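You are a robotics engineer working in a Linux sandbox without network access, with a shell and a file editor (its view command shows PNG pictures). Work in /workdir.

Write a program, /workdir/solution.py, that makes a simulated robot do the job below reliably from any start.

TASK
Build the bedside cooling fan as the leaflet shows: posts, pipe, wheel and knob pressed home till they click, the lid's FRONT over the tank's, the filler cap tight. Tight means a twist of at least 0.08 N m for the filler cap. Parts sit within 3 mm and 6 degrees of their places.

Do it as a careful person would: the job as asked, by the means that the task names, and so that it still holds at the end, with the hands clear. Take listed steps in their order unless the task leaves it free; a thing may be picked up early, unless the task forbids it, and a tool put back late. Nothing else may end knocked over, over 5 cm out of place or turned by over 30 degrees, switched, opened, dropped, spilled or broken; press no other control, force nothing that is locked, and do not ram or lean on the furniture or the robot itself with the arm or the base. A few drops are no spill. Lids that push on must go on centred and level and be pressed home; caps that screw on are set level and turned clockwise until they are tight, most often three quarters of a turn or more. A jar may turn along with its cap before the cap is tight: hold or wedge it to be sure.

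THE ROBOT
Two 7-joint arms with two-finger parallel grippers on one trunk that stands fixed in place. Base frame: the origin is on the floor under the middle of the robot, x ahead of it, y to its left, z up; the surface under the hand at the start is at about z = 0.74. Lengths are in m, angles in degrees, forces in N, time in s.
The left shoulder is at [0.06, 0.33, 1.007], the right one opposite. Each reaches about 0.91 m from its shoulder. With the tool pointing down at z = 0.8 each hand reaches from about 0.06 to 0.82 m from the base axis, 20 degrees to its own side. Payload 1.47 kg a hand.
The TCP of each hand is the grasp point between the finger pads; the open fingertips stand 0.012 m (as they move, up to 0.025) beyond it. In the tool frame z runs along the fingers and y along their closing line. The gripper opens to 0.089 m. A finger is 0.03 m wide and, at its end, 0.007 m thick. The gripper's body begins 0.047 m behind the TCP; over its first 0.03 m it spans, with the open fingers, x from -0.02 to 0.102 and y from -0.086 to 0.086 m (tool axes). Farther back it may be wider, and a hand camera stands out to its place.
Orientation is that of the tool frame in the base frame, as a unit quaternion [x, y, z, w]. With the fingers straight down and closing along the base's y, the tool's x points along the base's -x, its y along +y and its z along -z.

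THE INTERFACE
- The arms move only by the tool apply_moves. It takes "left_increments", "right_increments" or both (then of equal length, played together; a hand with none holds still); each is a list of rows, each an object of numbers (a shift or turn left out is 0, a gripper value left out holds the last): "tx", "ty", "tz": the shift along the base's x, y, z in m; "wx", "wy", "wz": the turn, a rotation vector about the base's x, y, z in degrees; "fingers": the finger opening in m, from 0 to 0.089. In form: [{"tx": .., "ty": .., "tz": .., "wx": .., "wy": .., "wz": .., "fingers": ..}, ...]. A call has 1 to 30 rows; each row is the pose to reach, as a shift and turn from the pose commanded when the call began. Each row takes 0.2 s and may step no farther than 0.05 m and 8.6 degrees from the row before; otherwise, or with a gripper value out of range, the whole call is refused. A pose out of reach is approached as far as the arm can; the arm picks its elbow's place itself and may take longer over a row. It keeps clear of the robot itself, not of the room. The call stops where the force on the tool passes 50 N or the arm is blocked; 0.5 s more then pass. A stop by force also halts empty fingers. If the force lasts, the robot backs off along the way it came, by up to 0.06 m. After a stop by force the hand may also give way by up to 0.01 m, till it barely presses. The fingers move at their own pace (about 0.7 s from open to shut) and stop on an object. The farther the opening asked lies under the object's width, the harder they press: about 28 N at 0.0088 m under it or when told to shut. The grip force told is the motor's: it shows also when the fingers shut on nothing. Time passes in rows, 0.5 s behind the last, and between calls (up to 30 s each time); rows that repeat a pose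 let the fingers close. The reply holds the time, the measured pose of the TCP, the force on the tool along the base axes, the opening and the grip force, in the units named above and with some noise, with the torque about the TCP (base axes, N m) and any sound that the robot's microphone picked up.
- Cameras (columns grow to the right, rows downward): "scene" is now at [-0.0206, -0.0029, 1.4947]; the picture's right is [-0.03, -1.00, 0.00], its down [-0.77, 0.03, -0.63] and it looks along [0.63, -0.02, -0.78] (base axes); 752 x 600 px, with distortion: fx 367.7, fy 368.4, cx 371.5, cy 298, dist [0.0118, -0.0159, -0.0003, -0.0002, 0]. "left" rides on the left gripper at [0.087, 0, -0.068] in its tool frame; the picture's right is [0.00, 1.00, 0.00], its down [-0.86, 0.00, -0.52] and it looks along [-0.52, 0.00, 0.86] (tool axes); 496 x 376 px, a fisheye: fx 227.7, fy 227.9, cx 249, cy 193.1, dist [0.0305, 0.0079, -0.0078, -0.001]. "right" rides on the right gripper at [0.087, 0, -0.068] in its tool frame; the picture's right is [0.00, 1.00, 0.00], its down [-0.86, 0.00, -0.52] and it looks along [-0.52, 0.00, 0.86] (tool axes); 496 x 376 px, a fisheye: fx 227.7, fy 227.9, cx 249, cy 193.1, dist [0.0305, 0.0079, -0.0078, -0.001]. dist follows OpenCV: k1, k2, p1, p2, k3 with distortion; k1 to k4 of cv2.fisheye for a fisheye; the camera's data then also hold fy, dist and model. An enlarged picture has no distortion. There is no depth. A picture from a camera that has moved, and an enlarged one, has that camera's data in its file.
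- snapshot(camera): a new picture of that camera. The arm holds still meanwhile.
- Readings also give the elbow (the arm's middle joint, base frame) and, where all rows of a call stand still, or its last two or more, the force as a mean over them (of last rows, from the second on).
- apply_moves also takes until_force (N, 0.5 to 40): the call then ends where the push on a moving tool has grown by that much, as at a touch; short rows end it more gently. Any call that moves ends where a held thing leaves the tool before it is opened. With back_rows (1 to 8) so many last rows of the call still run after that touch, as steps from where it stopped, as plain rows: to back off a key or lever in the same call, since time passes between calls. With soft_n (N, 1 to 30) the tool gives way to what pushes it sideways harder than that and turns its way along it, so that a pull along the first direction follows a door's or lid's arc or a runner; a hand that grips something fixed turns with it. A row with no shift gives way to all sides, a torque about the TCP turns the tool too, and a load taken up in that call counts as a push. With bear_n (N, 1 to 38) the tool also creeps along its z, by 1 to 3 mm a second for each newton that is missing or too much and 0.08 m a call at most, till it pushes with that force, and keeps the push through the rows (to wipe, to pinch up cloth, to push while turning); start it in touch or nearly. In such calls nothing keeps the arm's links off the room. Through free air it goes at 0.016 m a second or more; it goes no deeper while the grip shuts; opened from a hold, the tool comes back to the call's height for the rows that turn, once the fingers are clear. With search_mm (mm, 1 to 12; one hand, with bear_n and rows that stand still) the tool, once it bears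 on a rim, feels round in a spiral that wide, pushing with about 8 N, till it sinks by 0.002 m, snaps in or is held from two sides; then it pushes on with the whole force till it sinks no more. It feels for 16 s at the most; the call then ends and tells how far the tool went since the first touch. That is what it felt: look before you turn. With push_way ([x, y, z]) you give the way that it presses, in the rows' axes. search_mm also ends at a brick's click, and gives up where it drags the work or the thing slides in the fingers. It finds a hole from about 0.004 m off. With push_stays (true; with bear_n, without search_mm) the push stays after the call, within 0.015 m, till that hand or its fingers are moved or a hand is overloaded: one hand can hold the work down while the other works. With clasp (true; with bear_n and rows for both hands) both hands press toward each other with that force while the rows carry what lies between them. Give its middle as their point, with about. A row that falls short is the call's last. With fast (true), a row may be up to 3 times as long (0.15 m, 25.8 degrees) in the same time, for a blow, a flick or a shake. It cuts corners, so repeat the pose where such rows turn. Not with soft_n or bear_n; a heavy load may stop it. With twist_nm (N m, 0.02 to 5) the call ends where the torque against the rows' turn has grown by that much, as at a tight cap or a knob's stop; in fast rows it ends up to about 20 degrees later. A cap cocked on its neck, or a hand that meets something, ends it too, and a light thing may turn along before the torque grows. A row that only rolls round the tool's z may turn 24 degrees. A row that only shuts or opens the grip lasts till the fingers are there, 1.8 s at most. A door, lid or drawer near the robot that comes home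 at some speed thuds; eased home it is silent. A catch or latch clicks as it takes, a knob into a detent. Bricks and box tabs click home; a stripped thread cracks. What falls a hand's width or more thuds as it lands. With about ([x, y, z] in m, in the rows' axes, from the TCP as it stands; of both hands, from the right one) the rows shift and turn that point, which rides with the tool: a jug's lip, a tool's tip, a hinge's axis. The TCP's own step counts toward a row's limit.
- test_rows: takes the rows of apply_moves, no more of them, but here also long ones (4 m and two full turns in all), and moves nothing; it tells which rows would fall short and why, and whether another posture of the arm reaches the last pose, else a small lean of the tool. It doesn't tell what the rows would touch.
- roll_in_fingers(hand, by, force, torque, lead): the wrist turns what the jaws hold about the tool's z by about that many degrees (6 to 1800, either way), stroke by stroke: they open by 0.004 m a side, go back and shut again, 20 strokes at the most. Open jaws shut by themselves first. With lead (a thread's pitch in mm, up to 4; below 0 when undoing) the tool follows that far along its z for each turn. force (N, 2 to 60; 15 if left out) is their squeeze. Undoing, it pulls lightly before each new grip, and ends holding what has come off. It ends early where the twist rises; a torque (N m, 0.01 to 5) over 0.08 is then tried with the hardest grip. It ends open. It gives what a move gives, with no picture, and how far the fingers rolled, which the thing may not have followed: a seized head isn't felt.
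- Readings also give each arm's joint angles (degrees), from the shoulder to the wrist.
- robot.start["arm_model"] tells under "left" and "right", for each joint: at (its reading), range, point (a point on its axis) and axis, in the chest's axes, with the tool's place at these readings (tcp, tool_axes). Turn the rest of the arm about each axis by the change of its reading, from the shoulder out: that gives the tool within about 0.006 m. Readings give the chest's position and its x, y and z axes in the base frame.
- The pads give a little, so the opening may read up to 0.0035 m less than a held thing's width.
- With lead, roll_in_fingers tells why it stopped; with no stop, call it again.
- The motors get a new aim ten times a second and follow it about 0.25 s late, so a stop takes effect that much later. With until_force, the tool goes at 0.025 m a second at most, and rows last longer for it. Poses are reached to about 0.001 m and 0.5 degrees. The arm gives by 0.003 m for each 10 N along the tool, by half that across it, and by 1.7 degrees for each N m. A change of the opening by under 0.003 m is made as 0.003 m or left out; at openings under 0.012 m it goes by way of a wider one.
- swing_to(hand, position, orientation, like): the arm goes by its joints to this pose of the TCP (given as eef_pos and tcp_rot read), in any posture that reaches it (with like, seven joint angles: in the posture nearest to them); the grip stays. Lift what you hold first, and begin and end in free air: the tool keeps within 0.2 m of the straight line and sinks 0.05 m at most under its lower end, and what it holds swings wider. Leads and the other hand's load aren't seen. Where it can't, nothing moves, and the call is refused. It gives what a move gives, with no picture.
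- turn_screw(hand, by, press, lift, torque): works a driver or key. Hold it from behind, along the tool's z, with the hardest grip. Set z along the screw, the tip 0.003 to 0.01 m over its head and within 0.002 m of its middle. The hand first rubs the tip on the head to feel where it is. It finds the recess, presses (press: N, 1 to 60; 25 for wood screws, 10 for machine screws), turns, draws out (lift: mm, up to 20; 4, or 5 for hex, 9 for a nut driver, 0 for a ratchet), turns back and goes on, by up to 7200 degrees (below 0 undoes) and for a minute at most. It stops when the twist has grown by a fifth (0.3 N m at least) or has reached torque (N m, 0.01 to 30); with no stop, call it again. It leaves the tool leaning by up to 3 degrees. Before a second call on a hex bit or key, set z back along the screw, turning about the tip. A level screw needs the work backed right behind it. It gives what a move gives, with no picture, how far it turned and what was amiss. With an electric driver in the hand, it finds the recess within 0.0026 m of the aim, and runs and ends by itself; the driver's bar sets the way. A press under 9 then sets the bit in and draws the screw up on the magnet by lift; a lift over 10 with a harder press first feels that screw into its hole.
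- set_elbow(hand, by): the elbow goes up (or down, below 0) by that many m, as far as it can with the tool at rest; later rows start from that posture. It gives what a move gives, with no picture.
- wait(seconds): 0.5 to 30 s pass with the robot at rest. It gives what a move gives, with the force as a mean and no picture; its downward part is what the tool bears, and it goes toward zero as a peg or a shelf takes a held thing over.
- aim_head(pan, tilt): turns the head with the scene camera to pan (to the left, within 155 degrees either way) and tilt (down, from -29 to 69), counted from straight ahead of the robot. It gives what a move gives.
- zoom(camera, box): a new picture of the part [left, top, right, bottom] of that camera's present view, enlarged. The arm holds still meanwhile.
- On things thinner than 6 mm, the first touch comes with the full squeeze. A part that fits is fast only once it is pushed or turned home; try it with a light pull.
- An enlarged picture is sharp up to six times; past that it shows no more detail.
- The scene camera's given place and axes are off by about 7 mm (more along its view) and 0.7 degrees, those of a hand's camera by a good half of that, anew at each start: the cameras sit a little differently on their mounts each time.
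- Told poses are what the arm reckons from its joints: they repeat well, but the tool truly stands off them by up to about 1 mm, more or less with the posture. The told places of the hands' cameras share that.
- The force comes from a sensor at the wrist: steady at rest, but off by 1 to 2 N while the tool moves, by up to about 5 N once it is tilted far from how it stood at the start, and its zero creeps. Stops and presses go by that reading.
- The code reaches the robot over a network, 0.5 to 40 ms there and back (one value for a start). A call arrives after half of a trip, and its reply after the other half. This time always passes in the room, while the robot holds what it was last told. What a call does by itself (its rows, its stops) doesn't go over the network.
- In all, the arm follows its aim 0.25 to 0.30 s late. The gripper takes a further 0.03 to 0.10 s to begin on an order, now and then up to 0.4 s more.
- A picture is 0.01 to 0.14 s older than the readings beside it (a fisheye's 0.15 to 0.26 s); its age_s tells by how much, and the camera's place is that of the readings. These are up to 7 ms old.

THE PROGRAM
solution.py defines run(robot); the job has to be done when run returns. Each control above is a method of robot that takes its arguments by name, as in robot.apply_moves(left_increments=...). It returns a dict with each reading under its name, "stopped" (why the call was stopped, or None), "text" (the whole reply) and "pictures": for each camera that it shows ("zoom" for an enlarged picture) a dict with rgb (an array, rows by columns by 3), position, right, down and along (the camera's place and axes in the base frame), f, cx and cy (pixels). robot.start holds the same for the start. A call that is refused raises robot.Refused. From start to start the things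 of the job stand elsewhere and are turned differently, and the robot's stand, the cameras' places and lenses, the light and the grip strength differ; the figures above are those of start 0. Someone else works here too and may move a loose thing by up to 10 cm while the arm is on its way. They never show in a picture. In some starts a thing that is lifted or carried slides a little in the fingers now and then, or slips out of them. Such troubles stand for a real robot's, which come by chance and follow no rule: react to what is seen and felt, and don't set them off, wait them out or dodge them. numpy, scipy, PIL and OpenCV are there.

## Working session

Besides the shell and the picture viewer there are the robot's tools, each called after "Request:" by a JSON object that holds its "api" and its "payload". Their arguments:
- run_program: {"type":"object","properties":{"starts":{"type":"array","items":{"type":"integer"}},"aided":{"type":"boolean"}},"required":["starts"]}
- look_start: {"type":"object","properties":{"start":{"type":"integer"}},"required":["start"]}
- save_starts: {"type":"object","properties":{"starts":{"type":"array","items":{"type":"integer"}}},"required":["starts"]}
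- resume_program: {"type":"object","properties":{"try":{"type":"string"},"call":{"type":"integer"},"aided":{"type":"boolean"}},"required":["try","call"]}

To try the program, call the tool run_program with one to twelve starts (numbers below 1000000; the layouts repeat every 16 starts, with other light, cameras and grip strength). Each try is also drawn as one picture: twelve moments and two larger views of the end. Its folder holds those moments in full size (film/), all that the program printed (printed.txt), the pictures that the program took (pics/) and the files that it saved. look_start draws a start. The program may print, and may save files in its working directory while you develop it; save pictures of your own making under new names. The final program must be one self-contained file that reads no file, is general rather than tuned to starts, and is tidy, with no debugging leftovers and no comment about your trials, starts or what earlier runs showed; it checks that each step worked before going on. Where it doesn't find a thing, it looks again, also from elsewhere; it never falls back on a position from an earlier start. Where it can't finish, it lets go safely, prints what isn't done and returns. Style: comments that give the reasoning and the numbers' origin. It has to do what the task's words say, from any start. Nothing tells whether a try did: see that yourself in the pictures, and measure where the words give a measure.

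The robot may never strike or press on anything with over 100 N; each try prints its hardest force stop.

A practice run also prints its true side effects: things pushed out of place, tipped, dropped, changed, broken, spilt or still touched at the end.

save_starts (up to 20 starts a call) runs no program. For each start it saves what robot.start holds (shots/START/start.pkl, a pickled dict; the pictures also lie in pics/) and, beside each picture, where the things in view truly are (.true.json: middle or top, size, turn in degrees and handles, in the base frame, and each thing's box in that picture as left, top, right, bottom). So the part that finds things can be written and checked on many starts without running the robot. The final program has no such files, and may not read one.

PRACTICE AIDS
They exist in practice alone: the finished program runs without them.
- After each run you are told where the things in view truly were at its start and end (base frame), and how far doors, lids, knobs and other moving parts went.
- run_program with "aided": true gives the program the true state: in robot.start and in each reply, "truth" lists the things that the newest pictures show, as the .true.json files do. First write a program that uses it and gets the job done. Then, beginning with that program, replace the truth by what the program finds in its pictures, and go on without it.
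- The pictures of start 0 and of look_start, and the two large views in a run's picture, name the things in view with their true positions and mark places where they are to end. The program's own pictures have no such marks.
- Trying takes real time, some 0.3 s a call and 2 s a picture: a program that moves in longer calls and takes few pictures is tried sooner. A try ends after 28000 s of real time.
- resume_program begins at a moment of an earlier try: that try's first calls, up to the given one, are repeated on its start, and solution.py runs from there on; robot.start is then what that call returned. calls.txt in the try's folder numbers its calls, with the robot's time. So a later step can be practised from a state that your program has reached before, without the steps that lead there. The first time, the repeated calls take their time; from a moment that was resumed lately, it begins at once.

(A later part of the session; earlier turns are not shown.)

```bash
cd /workdir && cat src/a_head.py src/b_shapes.py src/c_parts.py
```

```text
"""Builds the bedside cooling fan as its leaflet shows.

The scene camera finds all things roughly. Each hand's camera is calibrated on the tank and
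then measures a part just before it is taken, again in the fingers over its seat, and once
more where it was left. All three are fits of small solid models to the edges in a picture.
The same models tell the planner which grips and paths are free.

Lengths are in m and angles in degrees, except in the models, which are given in mm.
"""
import itertools
from contextlib import suppress
from dataclasses import dataclass, replace
from functools import cache, cached_property
from operator import itemgetter

import cv2
import numpy as np
from scipy.optimize import least_squares
from scipy.spatial import ConvexHull
from scipy.spatial.transform import Rotation

MM = 0.001
TABLE = 0.74
X, Y, Z = np.eye(3)


class Trouble(Exception):
    """A step did not go as planned. The caller lets go, looks again and tries anew."""


class OutOfReach(Trouble):
    """A trouble that drawing the tank nearer may cure."""


# ---------------------------------------------------------------------------------------------
# Poses (4 x 4 matrices)
# ---------------------------------------------------------------------------------------------

def norm(v):
    return np.linalg.norm(v, axis=-1)


def unit(v):
    return v / (norm(v)[..., None] + 1e-12)


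def wrap(angle, period=360):
    return (angle + period / 2) % period - period / 2


def heading(v):
    return np.degrees(np.arctan2(v[..., 1], v[..., 0]))


def angle_between(a, b):
    return np.degrees(np.arccos(np.clip((unit(a) * unit(b)).sum(-1), -1, 1)))


def shift(x=0.0, y=0.0, z=0.0):
    pose = np.eye(4)
    pose[:3, 3] = x, y, z
    return pose


def turn(vector):
    """The turn by a rotation vector in degrees."""
    pose = np.eye(4)
    pose[:3, :3] = cv2.Rodrigues(np.radians(np.asarray(vector, float)))[0]
    return pose


def turn_between(start, end):
    """The rotation vector (base axes, degrees) that takes one orientation to the other."""
    return Rotation.from_matrix(end[:3, :3] @ start[:3, :3].T).as_rotvec(degrees=True)


def moved(pose, by=(0, 0, 0), spin=(0, 0, 0), about=None):
    """The pose turned about a point (its origin if none is given), then shifted; base axes."""
    about = pose[:3, 3] if about is None else about
    return shift(*(about + by)) @ turn(spin) @ shift(*-about) @ pose


def inverse(pose):
    return np.linalg.inv(pose)


def carry(pose, points):
    return points @ pose[:3, :3].T + pose[:3, 3]


def upright(x, y, z=TABLE, yaw=0.0):
    return shift(x, y, z) @ turn(yaw * Z)


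def yaw_of(pose):
    return heading(pose[:3, 0])


def tilt_of(pose):
    return angle_between(pose[:3, 2], Z)


def spread(reach, step):
    """Evenly spaced values from -reach to reach, with 0 among them."""
    count = int(reach / step + 1e-6)
    return np.arange(-count, count + 1) * step


def lattice(xs, ys, zs=(0.0,)):
    return np.stack(np.meshgrid(xs, ys, zs, indexing="ij"), -1).reshape(-1, 3).astype(float)


# ---------------------------------------------------------------------------------------------
# Solid models
# ---------------------------------------------------------------------------------------------

@dataclass
class Solid:
    """A block, or a drum with its axis along z, which may have a bore of some radius."""
    centre: np.ndarray
    half: np.ndarray
    is_drum: bool
    colour: str
    edged: bool
    bore: float = 0


def block(xs, ys, zs, colour=None, edged=True):
    """Each extent is a (from, to) pair or a half width about 0, in mm."""
    low, high = np.array([(-e, e) if np.isscalar(e) else sorted(e) for e in (xs, ys, zs)]).T * MM
    return Solid((low + high) / 2, (high - low) / 2, False, colour, edged)


def drum(radius, zs, colour=None, at=(0, 0), edged=True, bore=0):
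    half = np.array([radius, radius, (zs[1] - zs[0]) / 2])
    return Solid(np.array([*at, np.mean(zs)]) * MM, half * MM, True, colour, edged, bore * MM)


def line(start, end):
    """Points along an edge with its direction: rows of six numbers. The ends are in mm."""
    start, end = np.array(start, float), np.array(end, float)
    count = int(np.clip(norm(end - start) / 2, 6, 16))
    share = (np.arange(count)[:, None] + 1) / (count + 1)
    return np.c_[(start + share * (end - start)) * MM, np.tile(unit(end - start), (count, 1))]


def frame(half_x, half_y, z, at=(0, 0)):
    corners = [(at[0] + i * half_x, at[1] + j * half_y, z)
               for i, j in ((1, 1), (-1, 1), (-1, -1), (1, -1))]
    return np.vstack([line(corners[k - 1], corners[k]) for k in range(4)])


def circle(radius, z, at=(0, 0)):
    a = np.linspace(0, 2 * np.pi, int(np.clip(4 * radius, 12, 48)), endpoint=False)
    points = np.c_[at[0] + radius * np.cos(a), at[1] + radius * np.sin(a), np.full(len(a), z)]
    return np.c_[points * MM, -np.sin(a), np.cos(a), 0 * a]


class Shape:
    """Solids in a thing's own frame (origin under its middle), and further edges drawn on it."""

    def __init__(self, solids, marks=()):
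        self.solids = solids
        self.centres = np.array([s.centre for s in solids])
        self.halves = np.array([s.half for s in solids])
        self.drums = np.array([s.is_drum for s in solids])
        self.bores = np.array([s.bore for s in solids])
        low, high = (self.centres - self.halves).min(0), (self.centres + self.halves).max(0)
        self.corners = lattice(*zip(low, high))
        self.middle, self.size = (low + high) / 2, high - low
        self.height, self.radius = high[2], norm(self.size) / 2
        self.flip = shift(*self.middle) @ turn(180 * X) @ shift(*-self.middle)  # end for end
        edges = [np.zeros((0, 6)), *marks]
        for solid in (s for s in solids if s.edged):
            (x, y, z), (a, b, c) = solid.centre / MM, solid.half / MM
            for level in (z - c, z + c):
                edges.append(circle(a, level, (x, y)) if solid.is_drum
                             else frame(a, b, level, (x, y)))
                if solid.bore:
                    edges.append(circle(solid.bore / MM, level, (x, y)))
            if not solid.is_drum:
                edges += [line((x + i, y + j, z - c), (x + i, y + j, z + c))
                          for i in (-a, a) for j in (-b, b)]
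        self.edges = np.vstack(edges)

    def edges_from(self, eye):
        """All edges, with the outlines that the drums have for this eye (own frame)."""
        edges = [self.edges]
        for solid in (s for s in self.solids if s.is_drum and s.edged):
            to_eye, radius = (eye - solid.centre)[:2], solid.half[0]
            if norm(to_eye) > 1.5 * radius:
                for side in (-1, 1):
                    a = np.radians(heading(to_eye)) + side * np.arccos(radius / norm(to_eye))
                    mid = solid.centre + radius * np.array([np.cos(a), np.sin(a), 0])
                    edges.append(line((mid - solid.half * Z) / MM, (mid + solid.half * Z) / MM))
        return np.vstack(edges)

    def entries(self, eye, rays, grow=0.0):
        """For each ray and solid, how many ray lengths from the eye it enters (inf: never)."""
        origin, half = eye - self.centres, np.maximum(self.halves + grow, 1e-5)
        rays = np.where(abs(rays) < 1e-9, 1e-9, rays)[:, None]
        first, second = (-half - origin) / rays, (half - origin) / rays
        enter, leave = np.minimum(first, second).max(-1), np.maximum(first, second).min(-1)
        a = (rays[..., :2] ** 2).sum(-1)
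        b = (rays[..., :2] * origin[:, :2]).sum(-1)

        def crossings(radius):
            root = np.sqrt(np.maximum(b ** 2 - a * ((origin[:, :2] ** 2).sum(-1) - radius ** 2), 0))
            return (-b - root) / a, (-b + root) / a

        first, second = crossings(half[:, 0])
        enter = np.where(self.drums, np.maximum(enter, first), enter)
        leave = np.where(self.drums, np.minimum(leave, second), leave)
        if self.bores.any():
            first, second = crossings((self.bores - grow) * (self.bores > 0))
            enter = np.where((first < enter) & (enter < second), second, enter)
        return np.where((enter < leave) & (enter > 0), enter, np.inf)

    def distance(self, points):
        """How far each point (own frame) is from the surface; below 0 inside."""
        offset = points[:, None] - self.centres
        out = abs(offset) - self.halves
        radii, bores = norm(offset[:, self.drums, :2]), self.bores[self.drums]
        out[:, self.drums, 0] = radii - self.halves[self.drums, 0]
        out[:, self.drums, 1] = np.where(bores, bores - radii, -1)
        return (norm(np.maximum(out, 0)) + np.minimum(out.max(-1), 0)).min(-1)


@dataclass(frozen=True, eq=False)
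class Thing:
    """A shape at a pose. Its load (what stands in it) is posed in its frame and moves with it."""
    name: str
    shape: Shape
    pose: np.ndarray
    load: tuple = ()

    def at(self, pose):
        return replace(self, pose=pose)

    def flipped(self):
        return self.at(self.pose @ self.shape.flip)

    @cached_property
    def pieces(self):
        return [replace(self, load=())] + [piece for part in self.load
                                           for piece in part.at(self.pose @ part.pose).pieces]

    @cached_property
    def inward(self):
        return inverse(self.pose)

    @cached_property
    def corners(self):
        return np.vstack([carry(piece.pose, piece.shape.corners) for piece in self.pieces])

    @property
    def middle(self):
        return self.corners.mean(0)

    def entries(self, eye, rays, grow=0.0):
        return self.shape.entries(carry(self.inward, eye), rays @ self.pose[:3, :3], grow)


def pieces_of(things):
    return [piece for thing in things for piece in thing.pieces]


def first_hit(things, eye, rays, grow=0.0):
    """For each ray, how many ray lengths from the eye it meets one of the things."""
    depth, directions = np.full(len(rays), np.inf), unit(rays)
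    for piece in pieces_of(things):
        way = carry(piece.pose, piece.shape.middle) - eye
        near = way @ way - (directions @ way) ** 2 < (piece.shape.radius + 2 * grow) ** 2
        if near.any():
            depth[near] = np.minimum(depth[near], piece.entries(eye, rays[near], grow).min(1))
    return depth


def gaps_to(things, points, radii, enough=0.05):
    """How far each ball is from the things; exact where that is under enough."""
    flat, radii = points.reshape(-1, 3), np.broadcast_to(radii, points.shape[:-1]).ravel()
    distance = np.full(len(flat), np.inf)
    for piece in pieces_of(things):
        local = carry(piece.inward, flat)
        near = (abs(local - piece.shape.middle) - piece.shape.size / 2).max(1) < radii + enough
        if near.any():
            distance[near] = np.minimum(distance[near], piece.shape.distance(local[near]))
    return np.minimum(distance - radii, enough).reshape(points.shape[:-1])


# The kit's sizes, measured in calibrated pictures from several sides. FRONT is at -y.
CORNERS = ((1, 1), (-1, 1), (1, -1), (-1, -1))
RIM, SOCKET, CHANNEL = 40, 72, 57.5
RING_AT, ROD_AT, CUP_AT = (-24, 24), (26, 26), (0, -27)
SPINDLE_AT, NECK_AT = (42.5, -50), (49, 53)
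LEAFLET_LEAN = 20

FLAT = ("pad", "panel", "grille")
RACKED = (*FLAT, "post")
REVERSIBLE = (*FLAT, "float")  # both ends are alike
OPEN_ENDS = {"basket": 1, "wheel": 1, "knob": -1, "cap": -1}  # hollow from the top (1) or the foot


def tank_shape():
    walls = [block(*sides[::order], (0, RIM), "blue", False)
             for s in (-1, 1) for sides in [(84, (66 * s, 84 * s))] for order in (1, -1)]
    bosses = [block((60 * i, 84 * i), (60 * j, 84 * j), (0, RIM), "blue", False)
              for i, j in CORNERS]
    inside = [block(66, 66, (0, 8), edged=False), block(49, (46, 49), (0, 30), edged=False),
              block((46, 49), 49, (0, 30), edged=False),
              block((-49, -46), 49, (0, 30), edged=False),
              drum(24, (8, 42), "dark", CUP_AT), drum(20.5, (8, 16), None, RING_AT),
              drum(6, (8, 32), None, ROD_AT), drum(2.4, (32, 61), None, ROD_AT)]
    marks = [frame(84, 84, RIM), frame(84, 84, 4)]
    marks += [frame(8, 8, RIM, (SOCKET * i, SOCKET * j)) for i, j in CORNERS]
    return Shape(walls + bosses + inside, marks)


def post_shape():
    """A square bar on a tenon, with a groove 6 mm wide down each side that flares at the top."""
    marks = [line((*at, 18), (*at, 134)) for a in (-3, 3) for b in (-10, 10)
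             for at in ((a, b), (b, a))]
    marks += [line((10 * i, 10 * j, 18), (10 * i, 10 * j, 134)) for i, j in CORNERS]
    marks += [frame(2, 2, 138, (7 * i, 7 * j))[1::2] for i, j in CORNERS]
    marks += [frame(5, 5, 138), frame(10, 10, 18)]
    return Shape([block(10, 10, (18, 134), "blue", False), block(7, 7, (0, 18), "blue", False),
                  block(9, 9, (134, 138), "blue", False)], marks)


SHAPES = {
    "tank": tank_shape(),
    "basket": Shape([drum(17, (1, 36), "green", bore=15), drum(16, (0, 4), "green")]),
    "pump": Shape([drum(13.4, (0, 48), "dark"), drum(12, (48, 50), "dark"),
                   drum(4, (50, 60.5), "dark"), drum(3, (60, 62), "dark")], [circle(13.5, 30)]),
    "float": Shape([drum(13.8, (2.5, 19.5), "orange"), drum(11.2, (0, 22), "orange")],
                   [circle(4.5, 0), circle(4.5, 22)]),
    "motor": Shape([drum(20, (1, 36), "grey"), drum(18, (0, 38), "pale"),
                    drum(2.8, (38, 51.5), "pale"), drum(2, (51, 53), "pale")],
                   [circle(20, 10), circle(20, 27)]),
    "pipe": Shape([drum(8, (0, 17), "pale"), drum(6, (17, 79), "pale"),
                   drum(12, (79, 88), "pale"), drum(9, (87, 91), "pale")]),
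    "wheel": Shape([drum(29, (2, 61), "grey", bore=22), drum(29, (61, 63), "pale", bore=22),
                    drum(29, (0, 2), "grey", bore=4)]),
    # Rounded edges make a pad look half a mm smaller all round than it is.
    "pad": Shape([block(47.6, 7.3, (0.5, 137.5), "straw")],
                 [frame(48.3, 7.8, z) for z in (23, 69, 115)]),
    "post": post_shape(),
    "panel": Shape([block(66, 2, (0, 119), "pale")]),
    "grille": Shape([block(66, 2, (0, 119), "dark")]),
    "lid": Shape([block(86, 86, (0, 12), "pale"), block(40, 7, (31, 44), "dark"),
                  block((30, 40), 7, (12, 31), edged=False),
                  block((-40, -30), 7, (12, 31), edged=False),
                  drum(11.5, (12, 23), None, NECK_AT, False), drum(8.7, (23, 23.4), "dark", NECK_AT),
                  drum(3, (12, 25), None, SPINDLE_AT)], [circle(10, 13, SPINDLE_AT)]),
    "knob": Shape([drum(12, (0, 16), "red", bore=3.2), drum(10, (12, 18), "red")], [circle(4.5, 0)]),
    "cap": Shape([drum(16.4, (0, 16), "navy", bore=12.5), drum(15, (15, 18), "navy")]),
    "leaflet": Shape([block(211, 2, (0, 80), "pale", False), block(211, 2, (80, 312), None, False)],
                     [line((-211, -2, 0), (211, -2, 0))]
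                     + [line((x, -2, 0), (x, -2, 80)) for x in (-211, 211)]),
    "pad rack": Shape([block(40, 63, (0, 28), edged=False)]),
    "panel rack": Shape([block(50, 68, (0, 28), edged=False)]),
    "post rack": Shape([block((-100, 150), 22, (0, 6), "straw"), block(90, 15, (6, 22), None, False),
                        drum(4, (6, 20), None, (125, 0), False)]),
}


def part(name, x=0.0, y=0.0, z=0.0, yaw=0.0, load=()):
    """A thing of the kit at a place given in mm."""
    return Thing(name, SHAPES[name], upright(x * MM, y * MM, z * MM, yaw), tuple(load))


RACKS = (part("post rack", load=[part("post", x, 0, 8) for x in (75, 25, -25, -75)]),
         part("pad rack", load=[part("pad", 0, y, 6) for y in (-46, 0, 46)]),
         part("panel rack", load=[part("panel", 0, y, 6) for y in (57, 19, -19)]
              + [part("grille", 0, -57, 6)]))
```

```bash
cd /workdir && cat src/d_view.py src/e_survey.py
```

```text
# ---------------------------------------------------------------------------------------------
# Pictures, and fitting the models to them
# ---------------------------------------------------------------------------------------------

def ramp(value, zero, one):
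    return np.clip((value - zero) / (one - zero), 0, 1)


def colour_maps(rgb):
    """How well each pixel (white-balanced, paper white = 1) matches each colour, 0 to 1."""
    hue, sat, value = cv2.split(cv2.cvtColor(rgb, cv2.COLOR_RGB2HSV))

    def near(centre, full, none):
        return ramp(abs(wrap(hue - centre)), none, full)

    grey = ramp(sat, 0.34, 0.2)
    return {
        "blue": near(205, 20, 40) * ramp(sat, 0.15, 0.3),
        "navy": near(220, 12, 25) * ramp(sat, 0.4, 0.55),
        "green": near(135, 30, 50) * ramp(sat, 0.2, 0.35),
        "orange": near(24, 10, 18) * np.maximum(ramp(sat * value, 0.3, 0.45), ramp(sat, 0.6, 0.7)),
        "red": near(358, 8, 15) * ramp(sat, 0.4, 0.55),
        "straw": near(48, 14, 21) * ramp(sat, 0.3, 0.42),
        "wood": near(22, 8, 14) * ramp(sat, 0.2, 0.3),
        "grey": grey,
        "pale": grey * ramp(value, 0.3, 0.5),
        "dark": grey * ramp(value, 0.55, 0.4),
    }


def camera_pose(picture):
    pose = shift(*picture["position"])
    axes = np.array([picture["right"], picture["down"], picture["along"]]).T
    pose[:3, :3] = Rotation.from_matrix(axes).as_matrix()
    return pose


class View:
    """An enlarged (and so undistorted) picture with the pose of its camera."""
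    DIRECTIONS = 12

    def __init__(self, picture, pose, white, in_front=()):
        self.rgb, self.pose, self.white, self.in_front = picture["rgb"], pose, white, in_front
        self.f, self.centre = picture["f"], np.array([picture["cx"], picture["cy"]])
        self.size = np.array(self.rgb.shape[1::-1])
        self.store = {}

    @property
    def eye(self):
        return self.pose[:3, 3]

    def shrunk(self, factor):
        rgb = cv2.resize(self.rgb, None, fx=factor, fy=factor, interpolation=cv2.INTER_AREA)
        cx, cy = (self.centre + 0.5) * factor - 0.5
        return View(dict(rgb=rgb, f=self.f * factor, cx=cx, cy=cy), self.pose, self.white, self.in_front)

    def project(self, points):
        local = (points - self.eye) @ self.pose[:3, :3]
        return self.f * local[..., :2] / np.maximum(local[..., 2:], 0.01) + self.centre

    def rays(self, pixels):
        flat = (pixels - self.centre) / self.f
        return np.concatenate([flat, np.ones_like(flat[..., :1])], -1) @ self.pose[:3, :3].T

    def shows(self, pixels, border=3):
        return ((pixels >= border) & (pixels <= self.size - 1 - border)).all(-1)

    def pixels_per_mm(self, point):
        return self.f * MM / max((point - self.eye) @ self.pose[:3, 2], 0.05)

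    def cached(self, key, make):
        if key not in self.store:
            self.store[key] = make()
        return self.store[key]

    def smooth(self, sigma):
        return self.cached(("smooth", sigma), lambda: cv2.GaussianBlur(
            (self.rgb / self.white).astype(np.float32), (0, 0), sigma))

    def colour(self, name):
        return self.cached("colours", lambda: colour_maps(self.smooth(1.2)))[name]

    def edge_maps(self, slack):
        """Per direction of the normal: how clear an edge lies within slack pixels, 0 to 255."""
        def make():
            image = np.log(self.smooth(1.0) + 0.15)  # so that an edge in shade counts as well
            dx, dy = (cv2.Sobel(image, -1, i, 1 - i) / 8 for i in (1, 0))
            xx, xy, yy = ((a * b).sum(-1) for a, b in ((dx, dx), (dx, dy), (dy, dy)))
            usual = 3 * np.median(np.sqrt(xx + yy)) + 0.01
            disc = cv2.getStructuringElement(cv2.MORPH_ELLIPSE, (2 * slack + 1,) * 2)
            maps = []
            for a in np.arange(self.DIRECTIONS) * np.pi / self.DIRECTIONS:
                # The change across the edge less that along it: grain and corners cancel.
                across = (xx - yy) * float(np.cos(2 * a)) + 2 * xy * float(np.sin(2 * a))
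                strength = np.sqrt(np.maximum(across, 0))
                clear = (255 * strength / (strength + usual)).astype(np.uint8)
                maps.append(cv2.GaussianBlur(cv2.dilate(clear, disc), (0, 0), 0.7 * slack))
            return np.array(maps)
        return self.cached(("edges", slack), make)

    def read(self, image, pixels, layer=None):
        """The nearest pixels' values; 0 outside the picture."""
        col, row = np.moveaxis(np.clip(np.rint(pixels), 0, self.size - 1).astype(int), -1, 0)
        return (image[row, col] if layer is None else image[layer, row, col]) * self.shows(pixels)

    def total(self, image, points, shifts, layer=None):
        """Per shift of the points: the sum of the values there. In batches, to spare memory."""
        return np.hstack([self.read(image, self.project(points + batch[:, None]), layer).sum(1)
                          for batch in np.array_split(shifts, len(shifts) // 100 + 1)])

    def median(self, points):
        """The picture's middling colour at these points."""
        pixels = self.project(points)
        col, row = pixels[self.shows(pixels)].astype(int).T
        return np.median(self.rgb[row, col], axis=0)

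    def visible_edges(self, thing, others):
        """Points on the edges that nothing hides, and the edges' normals in the picture."""
        edges = [(piece.pose, piece.shape.edges_from(carry(piece.inward, self.eye)))
                 for piece in thing.pieces]
        points = np.vstack([carry(pose, rows[:, :3]) for pose, rows in edges])
        along = np.vstack([rows[:, 3:] @ pose[:3, :3].T for pose, rows in edges])
        rays, pixels = points - self.eye, self.project(points)
        along = self.project(points + along * MM) - pixels
        seen = (self.shows(pixels) & (norm(along) > 0.15 * self.pixels_per_mm(thing.middle))
                & (first_hit([thing], self.eye, rays, -0.2 * MM) > 1)
                & (first_hit([*others, *self.in_front], self.eye, rays, 0.5 * MM) > 1))
        return points[seen], unit(along[seen])[:, ::-1] * (1, -1)

    def visible_faces(self, thing, others):
        """Points on the thing's faces by colour, and points in a band just outside its outline."""
        band = 4 * MM
        pixels = self.project(thing.corners)
        margin = band / MM * self.pixels_per_mm(thing.middle)
        low = np.clip(pixels.min(0) - margin, 0, self.size)
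        high = np.clip(pixels.max(0) + margin, 0, self.size)
        # An additive sequence covers the box evenly without lining up with thin faces.
        rays = self.rays(low + (high - low) * (np.arange(500)[:, None] * [0.754878, 0.56984] % 1))
        depths = np.hstack([piece.entries(self.eye, rays) for piece in thing.pieces])
        depth, wider = depths.min(1), first_hit([thing], self.eye, rays, band)
        hidden = first_hit([*others, *self.in_front], self.eye, rays)
        colours = np.array([solid.colour or "" for piece in thing.pieces
                            for solid in piece.shape.solids])[depths.argmin(1)]
        faces = {}
        for colour in sorted(set(colours[depth < hidden]) - {""}):
            chosen = (depth < hidden) & (colours == colour)
            faces[colour] = self.eye + rays[chosen] * depth[chosen, None]
        around = np.isinf(depth) & np.isfinite(wider) & np.isinf(hidden)
        return faces, self.eye + rays[around] * wider[around, None]

    def likeness(self, thing, others, shifts, slack):
        """Per shift of the thing: how well its edges and how well its colours match, 0 to 1."""
        points, normals = self.visible_edges(thing, others)
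        faces, around = self.visible_faces(thing, others)
        if len(points) < 8 or not faces:
            return np.zeros((2, len(shifts)))
        layer = np.rint(heading(normals) / 180 * self.DIRECTIONS).astype(int) % self.DIRECTIONS
        slack = int(np.clip(round(slack / MM * self.pixels_per_mm(thing.middle)), 1, 4))
        edges = self.total(self.edge_maps(slack), points, shifts, layer) / (255 * len(points))
        colours = (sum(self.total(self.colour(name), face, shifts) for name, face in faces.items())
                   / sum(map(len, faces.values())))
        if len(around):
            main = self.colour(max(faces, key=lambda name: len(faces[name])))
            colours = colours * (1 - 0.7 * self.total(main, around, shifts) / len(around))
        return np.array([edges, colours])

    def nearest_edges(self, pixels, normals, reach):
        """Along each normal: the offset (pixels) of the likeliest edge, and how clear it is."""
        offsets = spread(reach + 1.5, 0.5)
        lines = pixels[:, None] + normals[:, None] * offsets[:, None]
        profile = 0
        for aside in (-2, -1, 0, 1, 2):
            at = (lines + aside * normals[:, None, ::-1] * (1, -1)).astype(np.float32)
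            profile = profile + cv2.remap(self.smooth(0.8), at, None, cv2.INTER_CUBIC,
                                          borderMode=cv2.BORDER_REPLICATE) / 5
        slope = norm(profile[:, 2:] - profile[:, :-2])
        before, here, after = slope[:, :-2], slope[:, 1:-1], slope[:, 2:]
        offsets = offsets[2:-2]
        merit = np.sqrt(here) * np.exp(-(offsets / reach) ** 2) * (here >= before) * (here > after)
        best = np.arange(len(pixels)), merit.argmax(1)
        bend = np.minimum(before[best] - 2 * here[best] + after[best], -1e-9)
        clear = (merit[best] > 0) * ramp(here[best], 0.01, 0.05)
        return np.where(clear, offsets[best[1]] + (before[best] - after[best]) / bend / 4, 0), clear


def search(views, thing, others, poses, shifts, slack):
    """The best of these poses of the thing under these shifts, with its likeness (0 to 1)."""
    best = (-1, None)
    for pose in poses:
        merit = np.mean([view.likeness(thing.at(pose), others, shifts, slack) for view in views],
                        axis=(0, 1))
        if merit.max() > best[0]:
            best = merit.max(), moved(pose, shifts[merit.argmax()])
    return best


def fit(views, thing, others, pose, freedom, axes, reaches=(2.5, 1.5, 0.8, 0.6)):
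    """Draws the model's edges onto those of the pictures, beginning at this pose.

    freedom: how far the thing's own pose may be off, as three shifts (mm) along and three turns
    (degrees) about the axes. In what the pictures leave open, the thing keeps its own pose.
    reaches: how far from the model an edge is looked for in each round, in mm.
    """
    rotation, pivot = axes[:3, :3], axes[:3, 3]
    scale = np.array(freedom) * ([MM] * 3 + [np.pi / 180] * 3)
    state = np.r_[(carry(pose @ thing.inward, pivot) - pivot) @ rotation,
                  np.radians(turn_between(thing.pose, pose)) @ rotation] / scale
    for reach in reaches:
        slopes, gaps, widths, trusts = [], [], [], []
        for view in views:
            points, normals = view.visible_edges(thing.at(pose), others)
            if len(points) < 8:
                continue
            pixels = view.project(points)
            sharpness = view.pixels_per_mm(points.mean(0))
            width = max(reach * sharpness, 2)
            gap, clear = view.nearest_edges(pixels, normals, width)
            motions = [*rotation.T[:, None], *np.cross(rotation.T[:, None], points - pivot)]
            slope = [((view.project(points + 1e-5 * m) - pixels) * normals).sum(1) / 1e-5
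                     for m in motions]
            slopes.append(np.transpose(slope) * scale)
            gaps.append(gap)
            widths.append(np.full(len(gap), width / 3))
            # Neighbouring points err alike, so each counts as if good to 1.5 pixels and 0.7 mm.
            trusts.append(clear / (1.5 ** 2 + (0.7 * sharpness) ** 2))
        if not slopes:
            break
        slope, gap, width = np.vstack(slopes), np.hstack(gaps), np.hstack(widths)
        step = np.zeros(6)
        for softness in (3, 2, 1, 1):
            weight = np.hstack(trusts) / (1 + ((gap - slope @ step) / (softness * width)) ** 2) ** 2
            step = np.linalg.solve((slope.T * weight) @ slope + np.eye(6),
                                   (slope.T * weight) @ gap - state)
        state += step
        change = state * scale
        pose = moved(thing.pose, rotation @ change[:3], np.degrees(rotation @ change[3:]), pivot)
    return pose


def locate(views, thing, others, reach, freedom, axes=None, spins=((0, 0, 0),)):
    """Finds the thing near its pose: within reach (mm along the axes), under one of the spins.

    Returns the thing as found and its likeness.
    """
    axes = shift(*thing.middle) if axes is None else axes
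    rotation, pivot = axes[:3, :3], axes[:3, 3]
    step = max(max(reach) / 8, 1)
    shifts = lattice(*(spread(r, step) for r in reach)) * MM @ rotation.T
    poses = [moved(thing.pose, spin=rotation @ spin, about=pivot) for spin in spins]
    pose = search(views, thing, others, poses, shifts, 0.7 * step * MM)[1]
    pose = fit(views, thing, others, pose, freedom, axes)
    return thing.at(pose), likeness_of(views, thing.at(pose), others)


def matches(views, thing, others):
    """How well the thing's edges and how well its colours match the views."""
    return np.mean([view.likeness(thing, others, np.zeros((1, 3)), MM)[:, 0] for view in views], 0)


def likeness_of(views, thing, others):
    return matches(views, thing, others).mean()


# ---------------------------------------------------------------------------------------------
# Finding things on the table
# ---------------------------------------------------------------------------------------------

def stitch(pictures):
    """Enlarged pictures of a camera at rest differ only in scale and offset: joins them."""
    f = min(p["f"] for p in pictures)
    starts = np.array([np.array([-p["cx"], -p["cy"]]) * f / p["f"] for p in pictures])
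    sizes = np.array([np.array(p["rgb"].shape[1::-1]) * f / p["f"] for p in pictures])
    low = starts.min(0)
    width, height = ((starts + sizes).max(0) - low).astype(int)
    rgb = np.zeros((height, width, 3), np.uint8)
    for picture, start in zip(pictures, starts):
        cv2.warpAffine(picture["rgb"], np.c_[np.eye(2) * f / picture["f"], start - low],
                       (width, height), rgb, borderMode=cv2.BORDER_TRANSPARENT)
    return {**pictures[0], "rgb": rgb, "f": f, "cx": -low[0], "cy": -low[1]}


class Table:
    """The table's top: the hull of the large patches of wood in a view."""

    def __init__(self, view):
        step = 0.005
        grid = lattice(np.arange(0.2, 1.1, step), spread(0.8, step))
        grid = grid.reshape(-1, len(spread(0.8, step)), 3) + TABLE * Z
        wood = (view.read(view.colour("wood"), view.project(grid)) > 0.5).astype(np.uint8)
        wood = cv2.morphologyEx(wood, cv2.MORPH_CLOSE, np.ones((3, 3)))
        # The legs are of the same wood, but under 0.1 m wide on the top's level.
        wood = cv2.morphologyEx(wood, cv2.MORPH_OPEN, np.ones((3, 25)))
        _, labels, stats, _ = cv2.connectedComponentsWithStats(wood)
        areas = stats[1:, cv2.CC_STAT_AREA]
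        top = np.isin(labels, 1 + np.flatnonzero(areas > 0.08 * areas.max()))
        self.sides = ConvexHull(grid[top][:, :2]).equations.copy()
        # The board's front face shows too; it adds up to 0.03 m on the robot's side.
        self.sides[:, 2] += 0.03 * np.maximum(-self.sides[:, 0], 0)

    def margin(self, points):
        """How far inside the edge each point lies."""
        return -(points[..., :2] @ self.sides[:, :2].T + self.sides[:, 2]).max(-1)


def standing(thing):
    """The poses (over the base's origin) in which the thing can stand, a few degrees apart."""
    if thing.name == "leaflet":  # it faces the robot and leans back on its stand
        return [upright(0, 0, yaw=yaw - 90) @ turn(-LEAFLET_LEAN * X) for yaw in spread(30, 3)]
    if thing.shape.drums[0]:
        return [upright(0, 0)]
    return [upright(0, 0, yaw=yaw) for yaw in range(0, 360, 6)]


def lying(thing):
    """The poses in which the thing lies on its side."""
    shape = thing.shape
    # The pipe rests on its thick head and its thinner socket, and so slopes by 3 degrees.
    slope, height = (3, 10 * MM) if thing.name == "pipe" else (0, shape.size[1] / 2)
    return [upright(0, 0, TABLE + height, yaw) @ turn((90 - slope) * X) @ shift(*-shape.middle)
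            for yaw in range(0, 360, 8)]


def rests_of(thing):
    """The families of poses in which the thing may be found, the likeliest first."""
    if thing.name in RACKED:
        return [lying(thing)] + ([standing(thing)[:30]] if thing.name in FLAT else [])
    return [standing(thing)] + ([lying(thing)] if thing.shape.drums[0] else [])


def main_colour(thing):
    """The colour of most of the thing's surface, and the middle of that part (own frame)."""
    areas, sums = {}, {}
    for piece in thing.at(np.eye(4)).pieces:
        for solid in (s for s in piece.shape.solids if s.colour):
            area = solid.half @ np.roll(solid.half, 1)
            areas[solid.colour] = areas.get(solid.colour, 0) + area
            sums[solid.colour] = sums.get(solid.colour, 0) + area * carry(piece.pose, solid.centre)
    colour = max(areas, key=areas.get)
    return colour, sums[colour] / areas[colour]


def backdrop(thing, others):
    """The pipe may lie across a rack, whose rough model would then seem to hide it."""
    return [piece for piece in pieces_of(others) if thing.name != "pipe" or "rack" not in piece.name]


def find(view, thing, others, rests, table, base=None):
    """Looks for the thing wherever the view shows its colour. Returns likeness and pose.

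    With a base (one of the others), it is looked for only on top of that.
    """
    (colour, anchor), others = main_colour(thing), backdrop(thing, others)
    size = min(norm(np.ptp(thing.at(rests[0]).corners, axis=0)), 0.2)
    step, middle = np.clip(size / 25, 2 * MM, 7 * MM), carry(rests[0], anchor)
    xs, ys = np.arange(0.25, 1.1, step), spread(0.75, step)
    spots = lattice(xs, ys, [middle[2]])
    coloured = view.read(view.colour(colour), view.project(spots)) * (table.margin(spots) > -0.03)
    if base:
        coloured *= (abs(carry(base.inward, spots)) < base.shape.size / 2)[:, :2].all(1)
    some = coloured > 0
    behind = first_hit(others, view.eye, spots[some] - view.eye, 2 * MM)
    coloured[some] *= behind > 1 if base else np.isinf(behind)
    coloured = cv2.GaussianBlur(coloured.reshape(len(xs), -1), (0, 0), size / step / 7)
    count, labels = cv2.connectedComponents(
        (coloured > max(0.08, 0.3 * coloured.max())).astype(np.uint8))
    patches = [coloured * (labels == label) for label in range(1, count)]
    rough = []
    for patch in sorted(patches, key=np.max, reverse=True)[:6]:
        near = spots[patch.ravel() > 0.6 * patch.max()]
        for rest in rests:
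            pose = moved(rest, (near.mean(0) - carry(rest, anchor)) * (1, 1, 0))
            rough.append(search([view], thing, others, [pose], near - near.mean(0), step / 2))
    best = (0.0, thing.pose)
    for _, pose in sorted(rough, key=itemgetter(0))[-8:]:
        pose = fit([view], thing.at(pose), others, pose, (5, 5, 2, 0.3, 0.3, 3),
                   shift(*thing.at(pose).middle), (5, 3, 2, 2))
        best = max(best, (likeness_of([view], thing.at(pose), others), pose), key=itemgetter(0))
    return best
```

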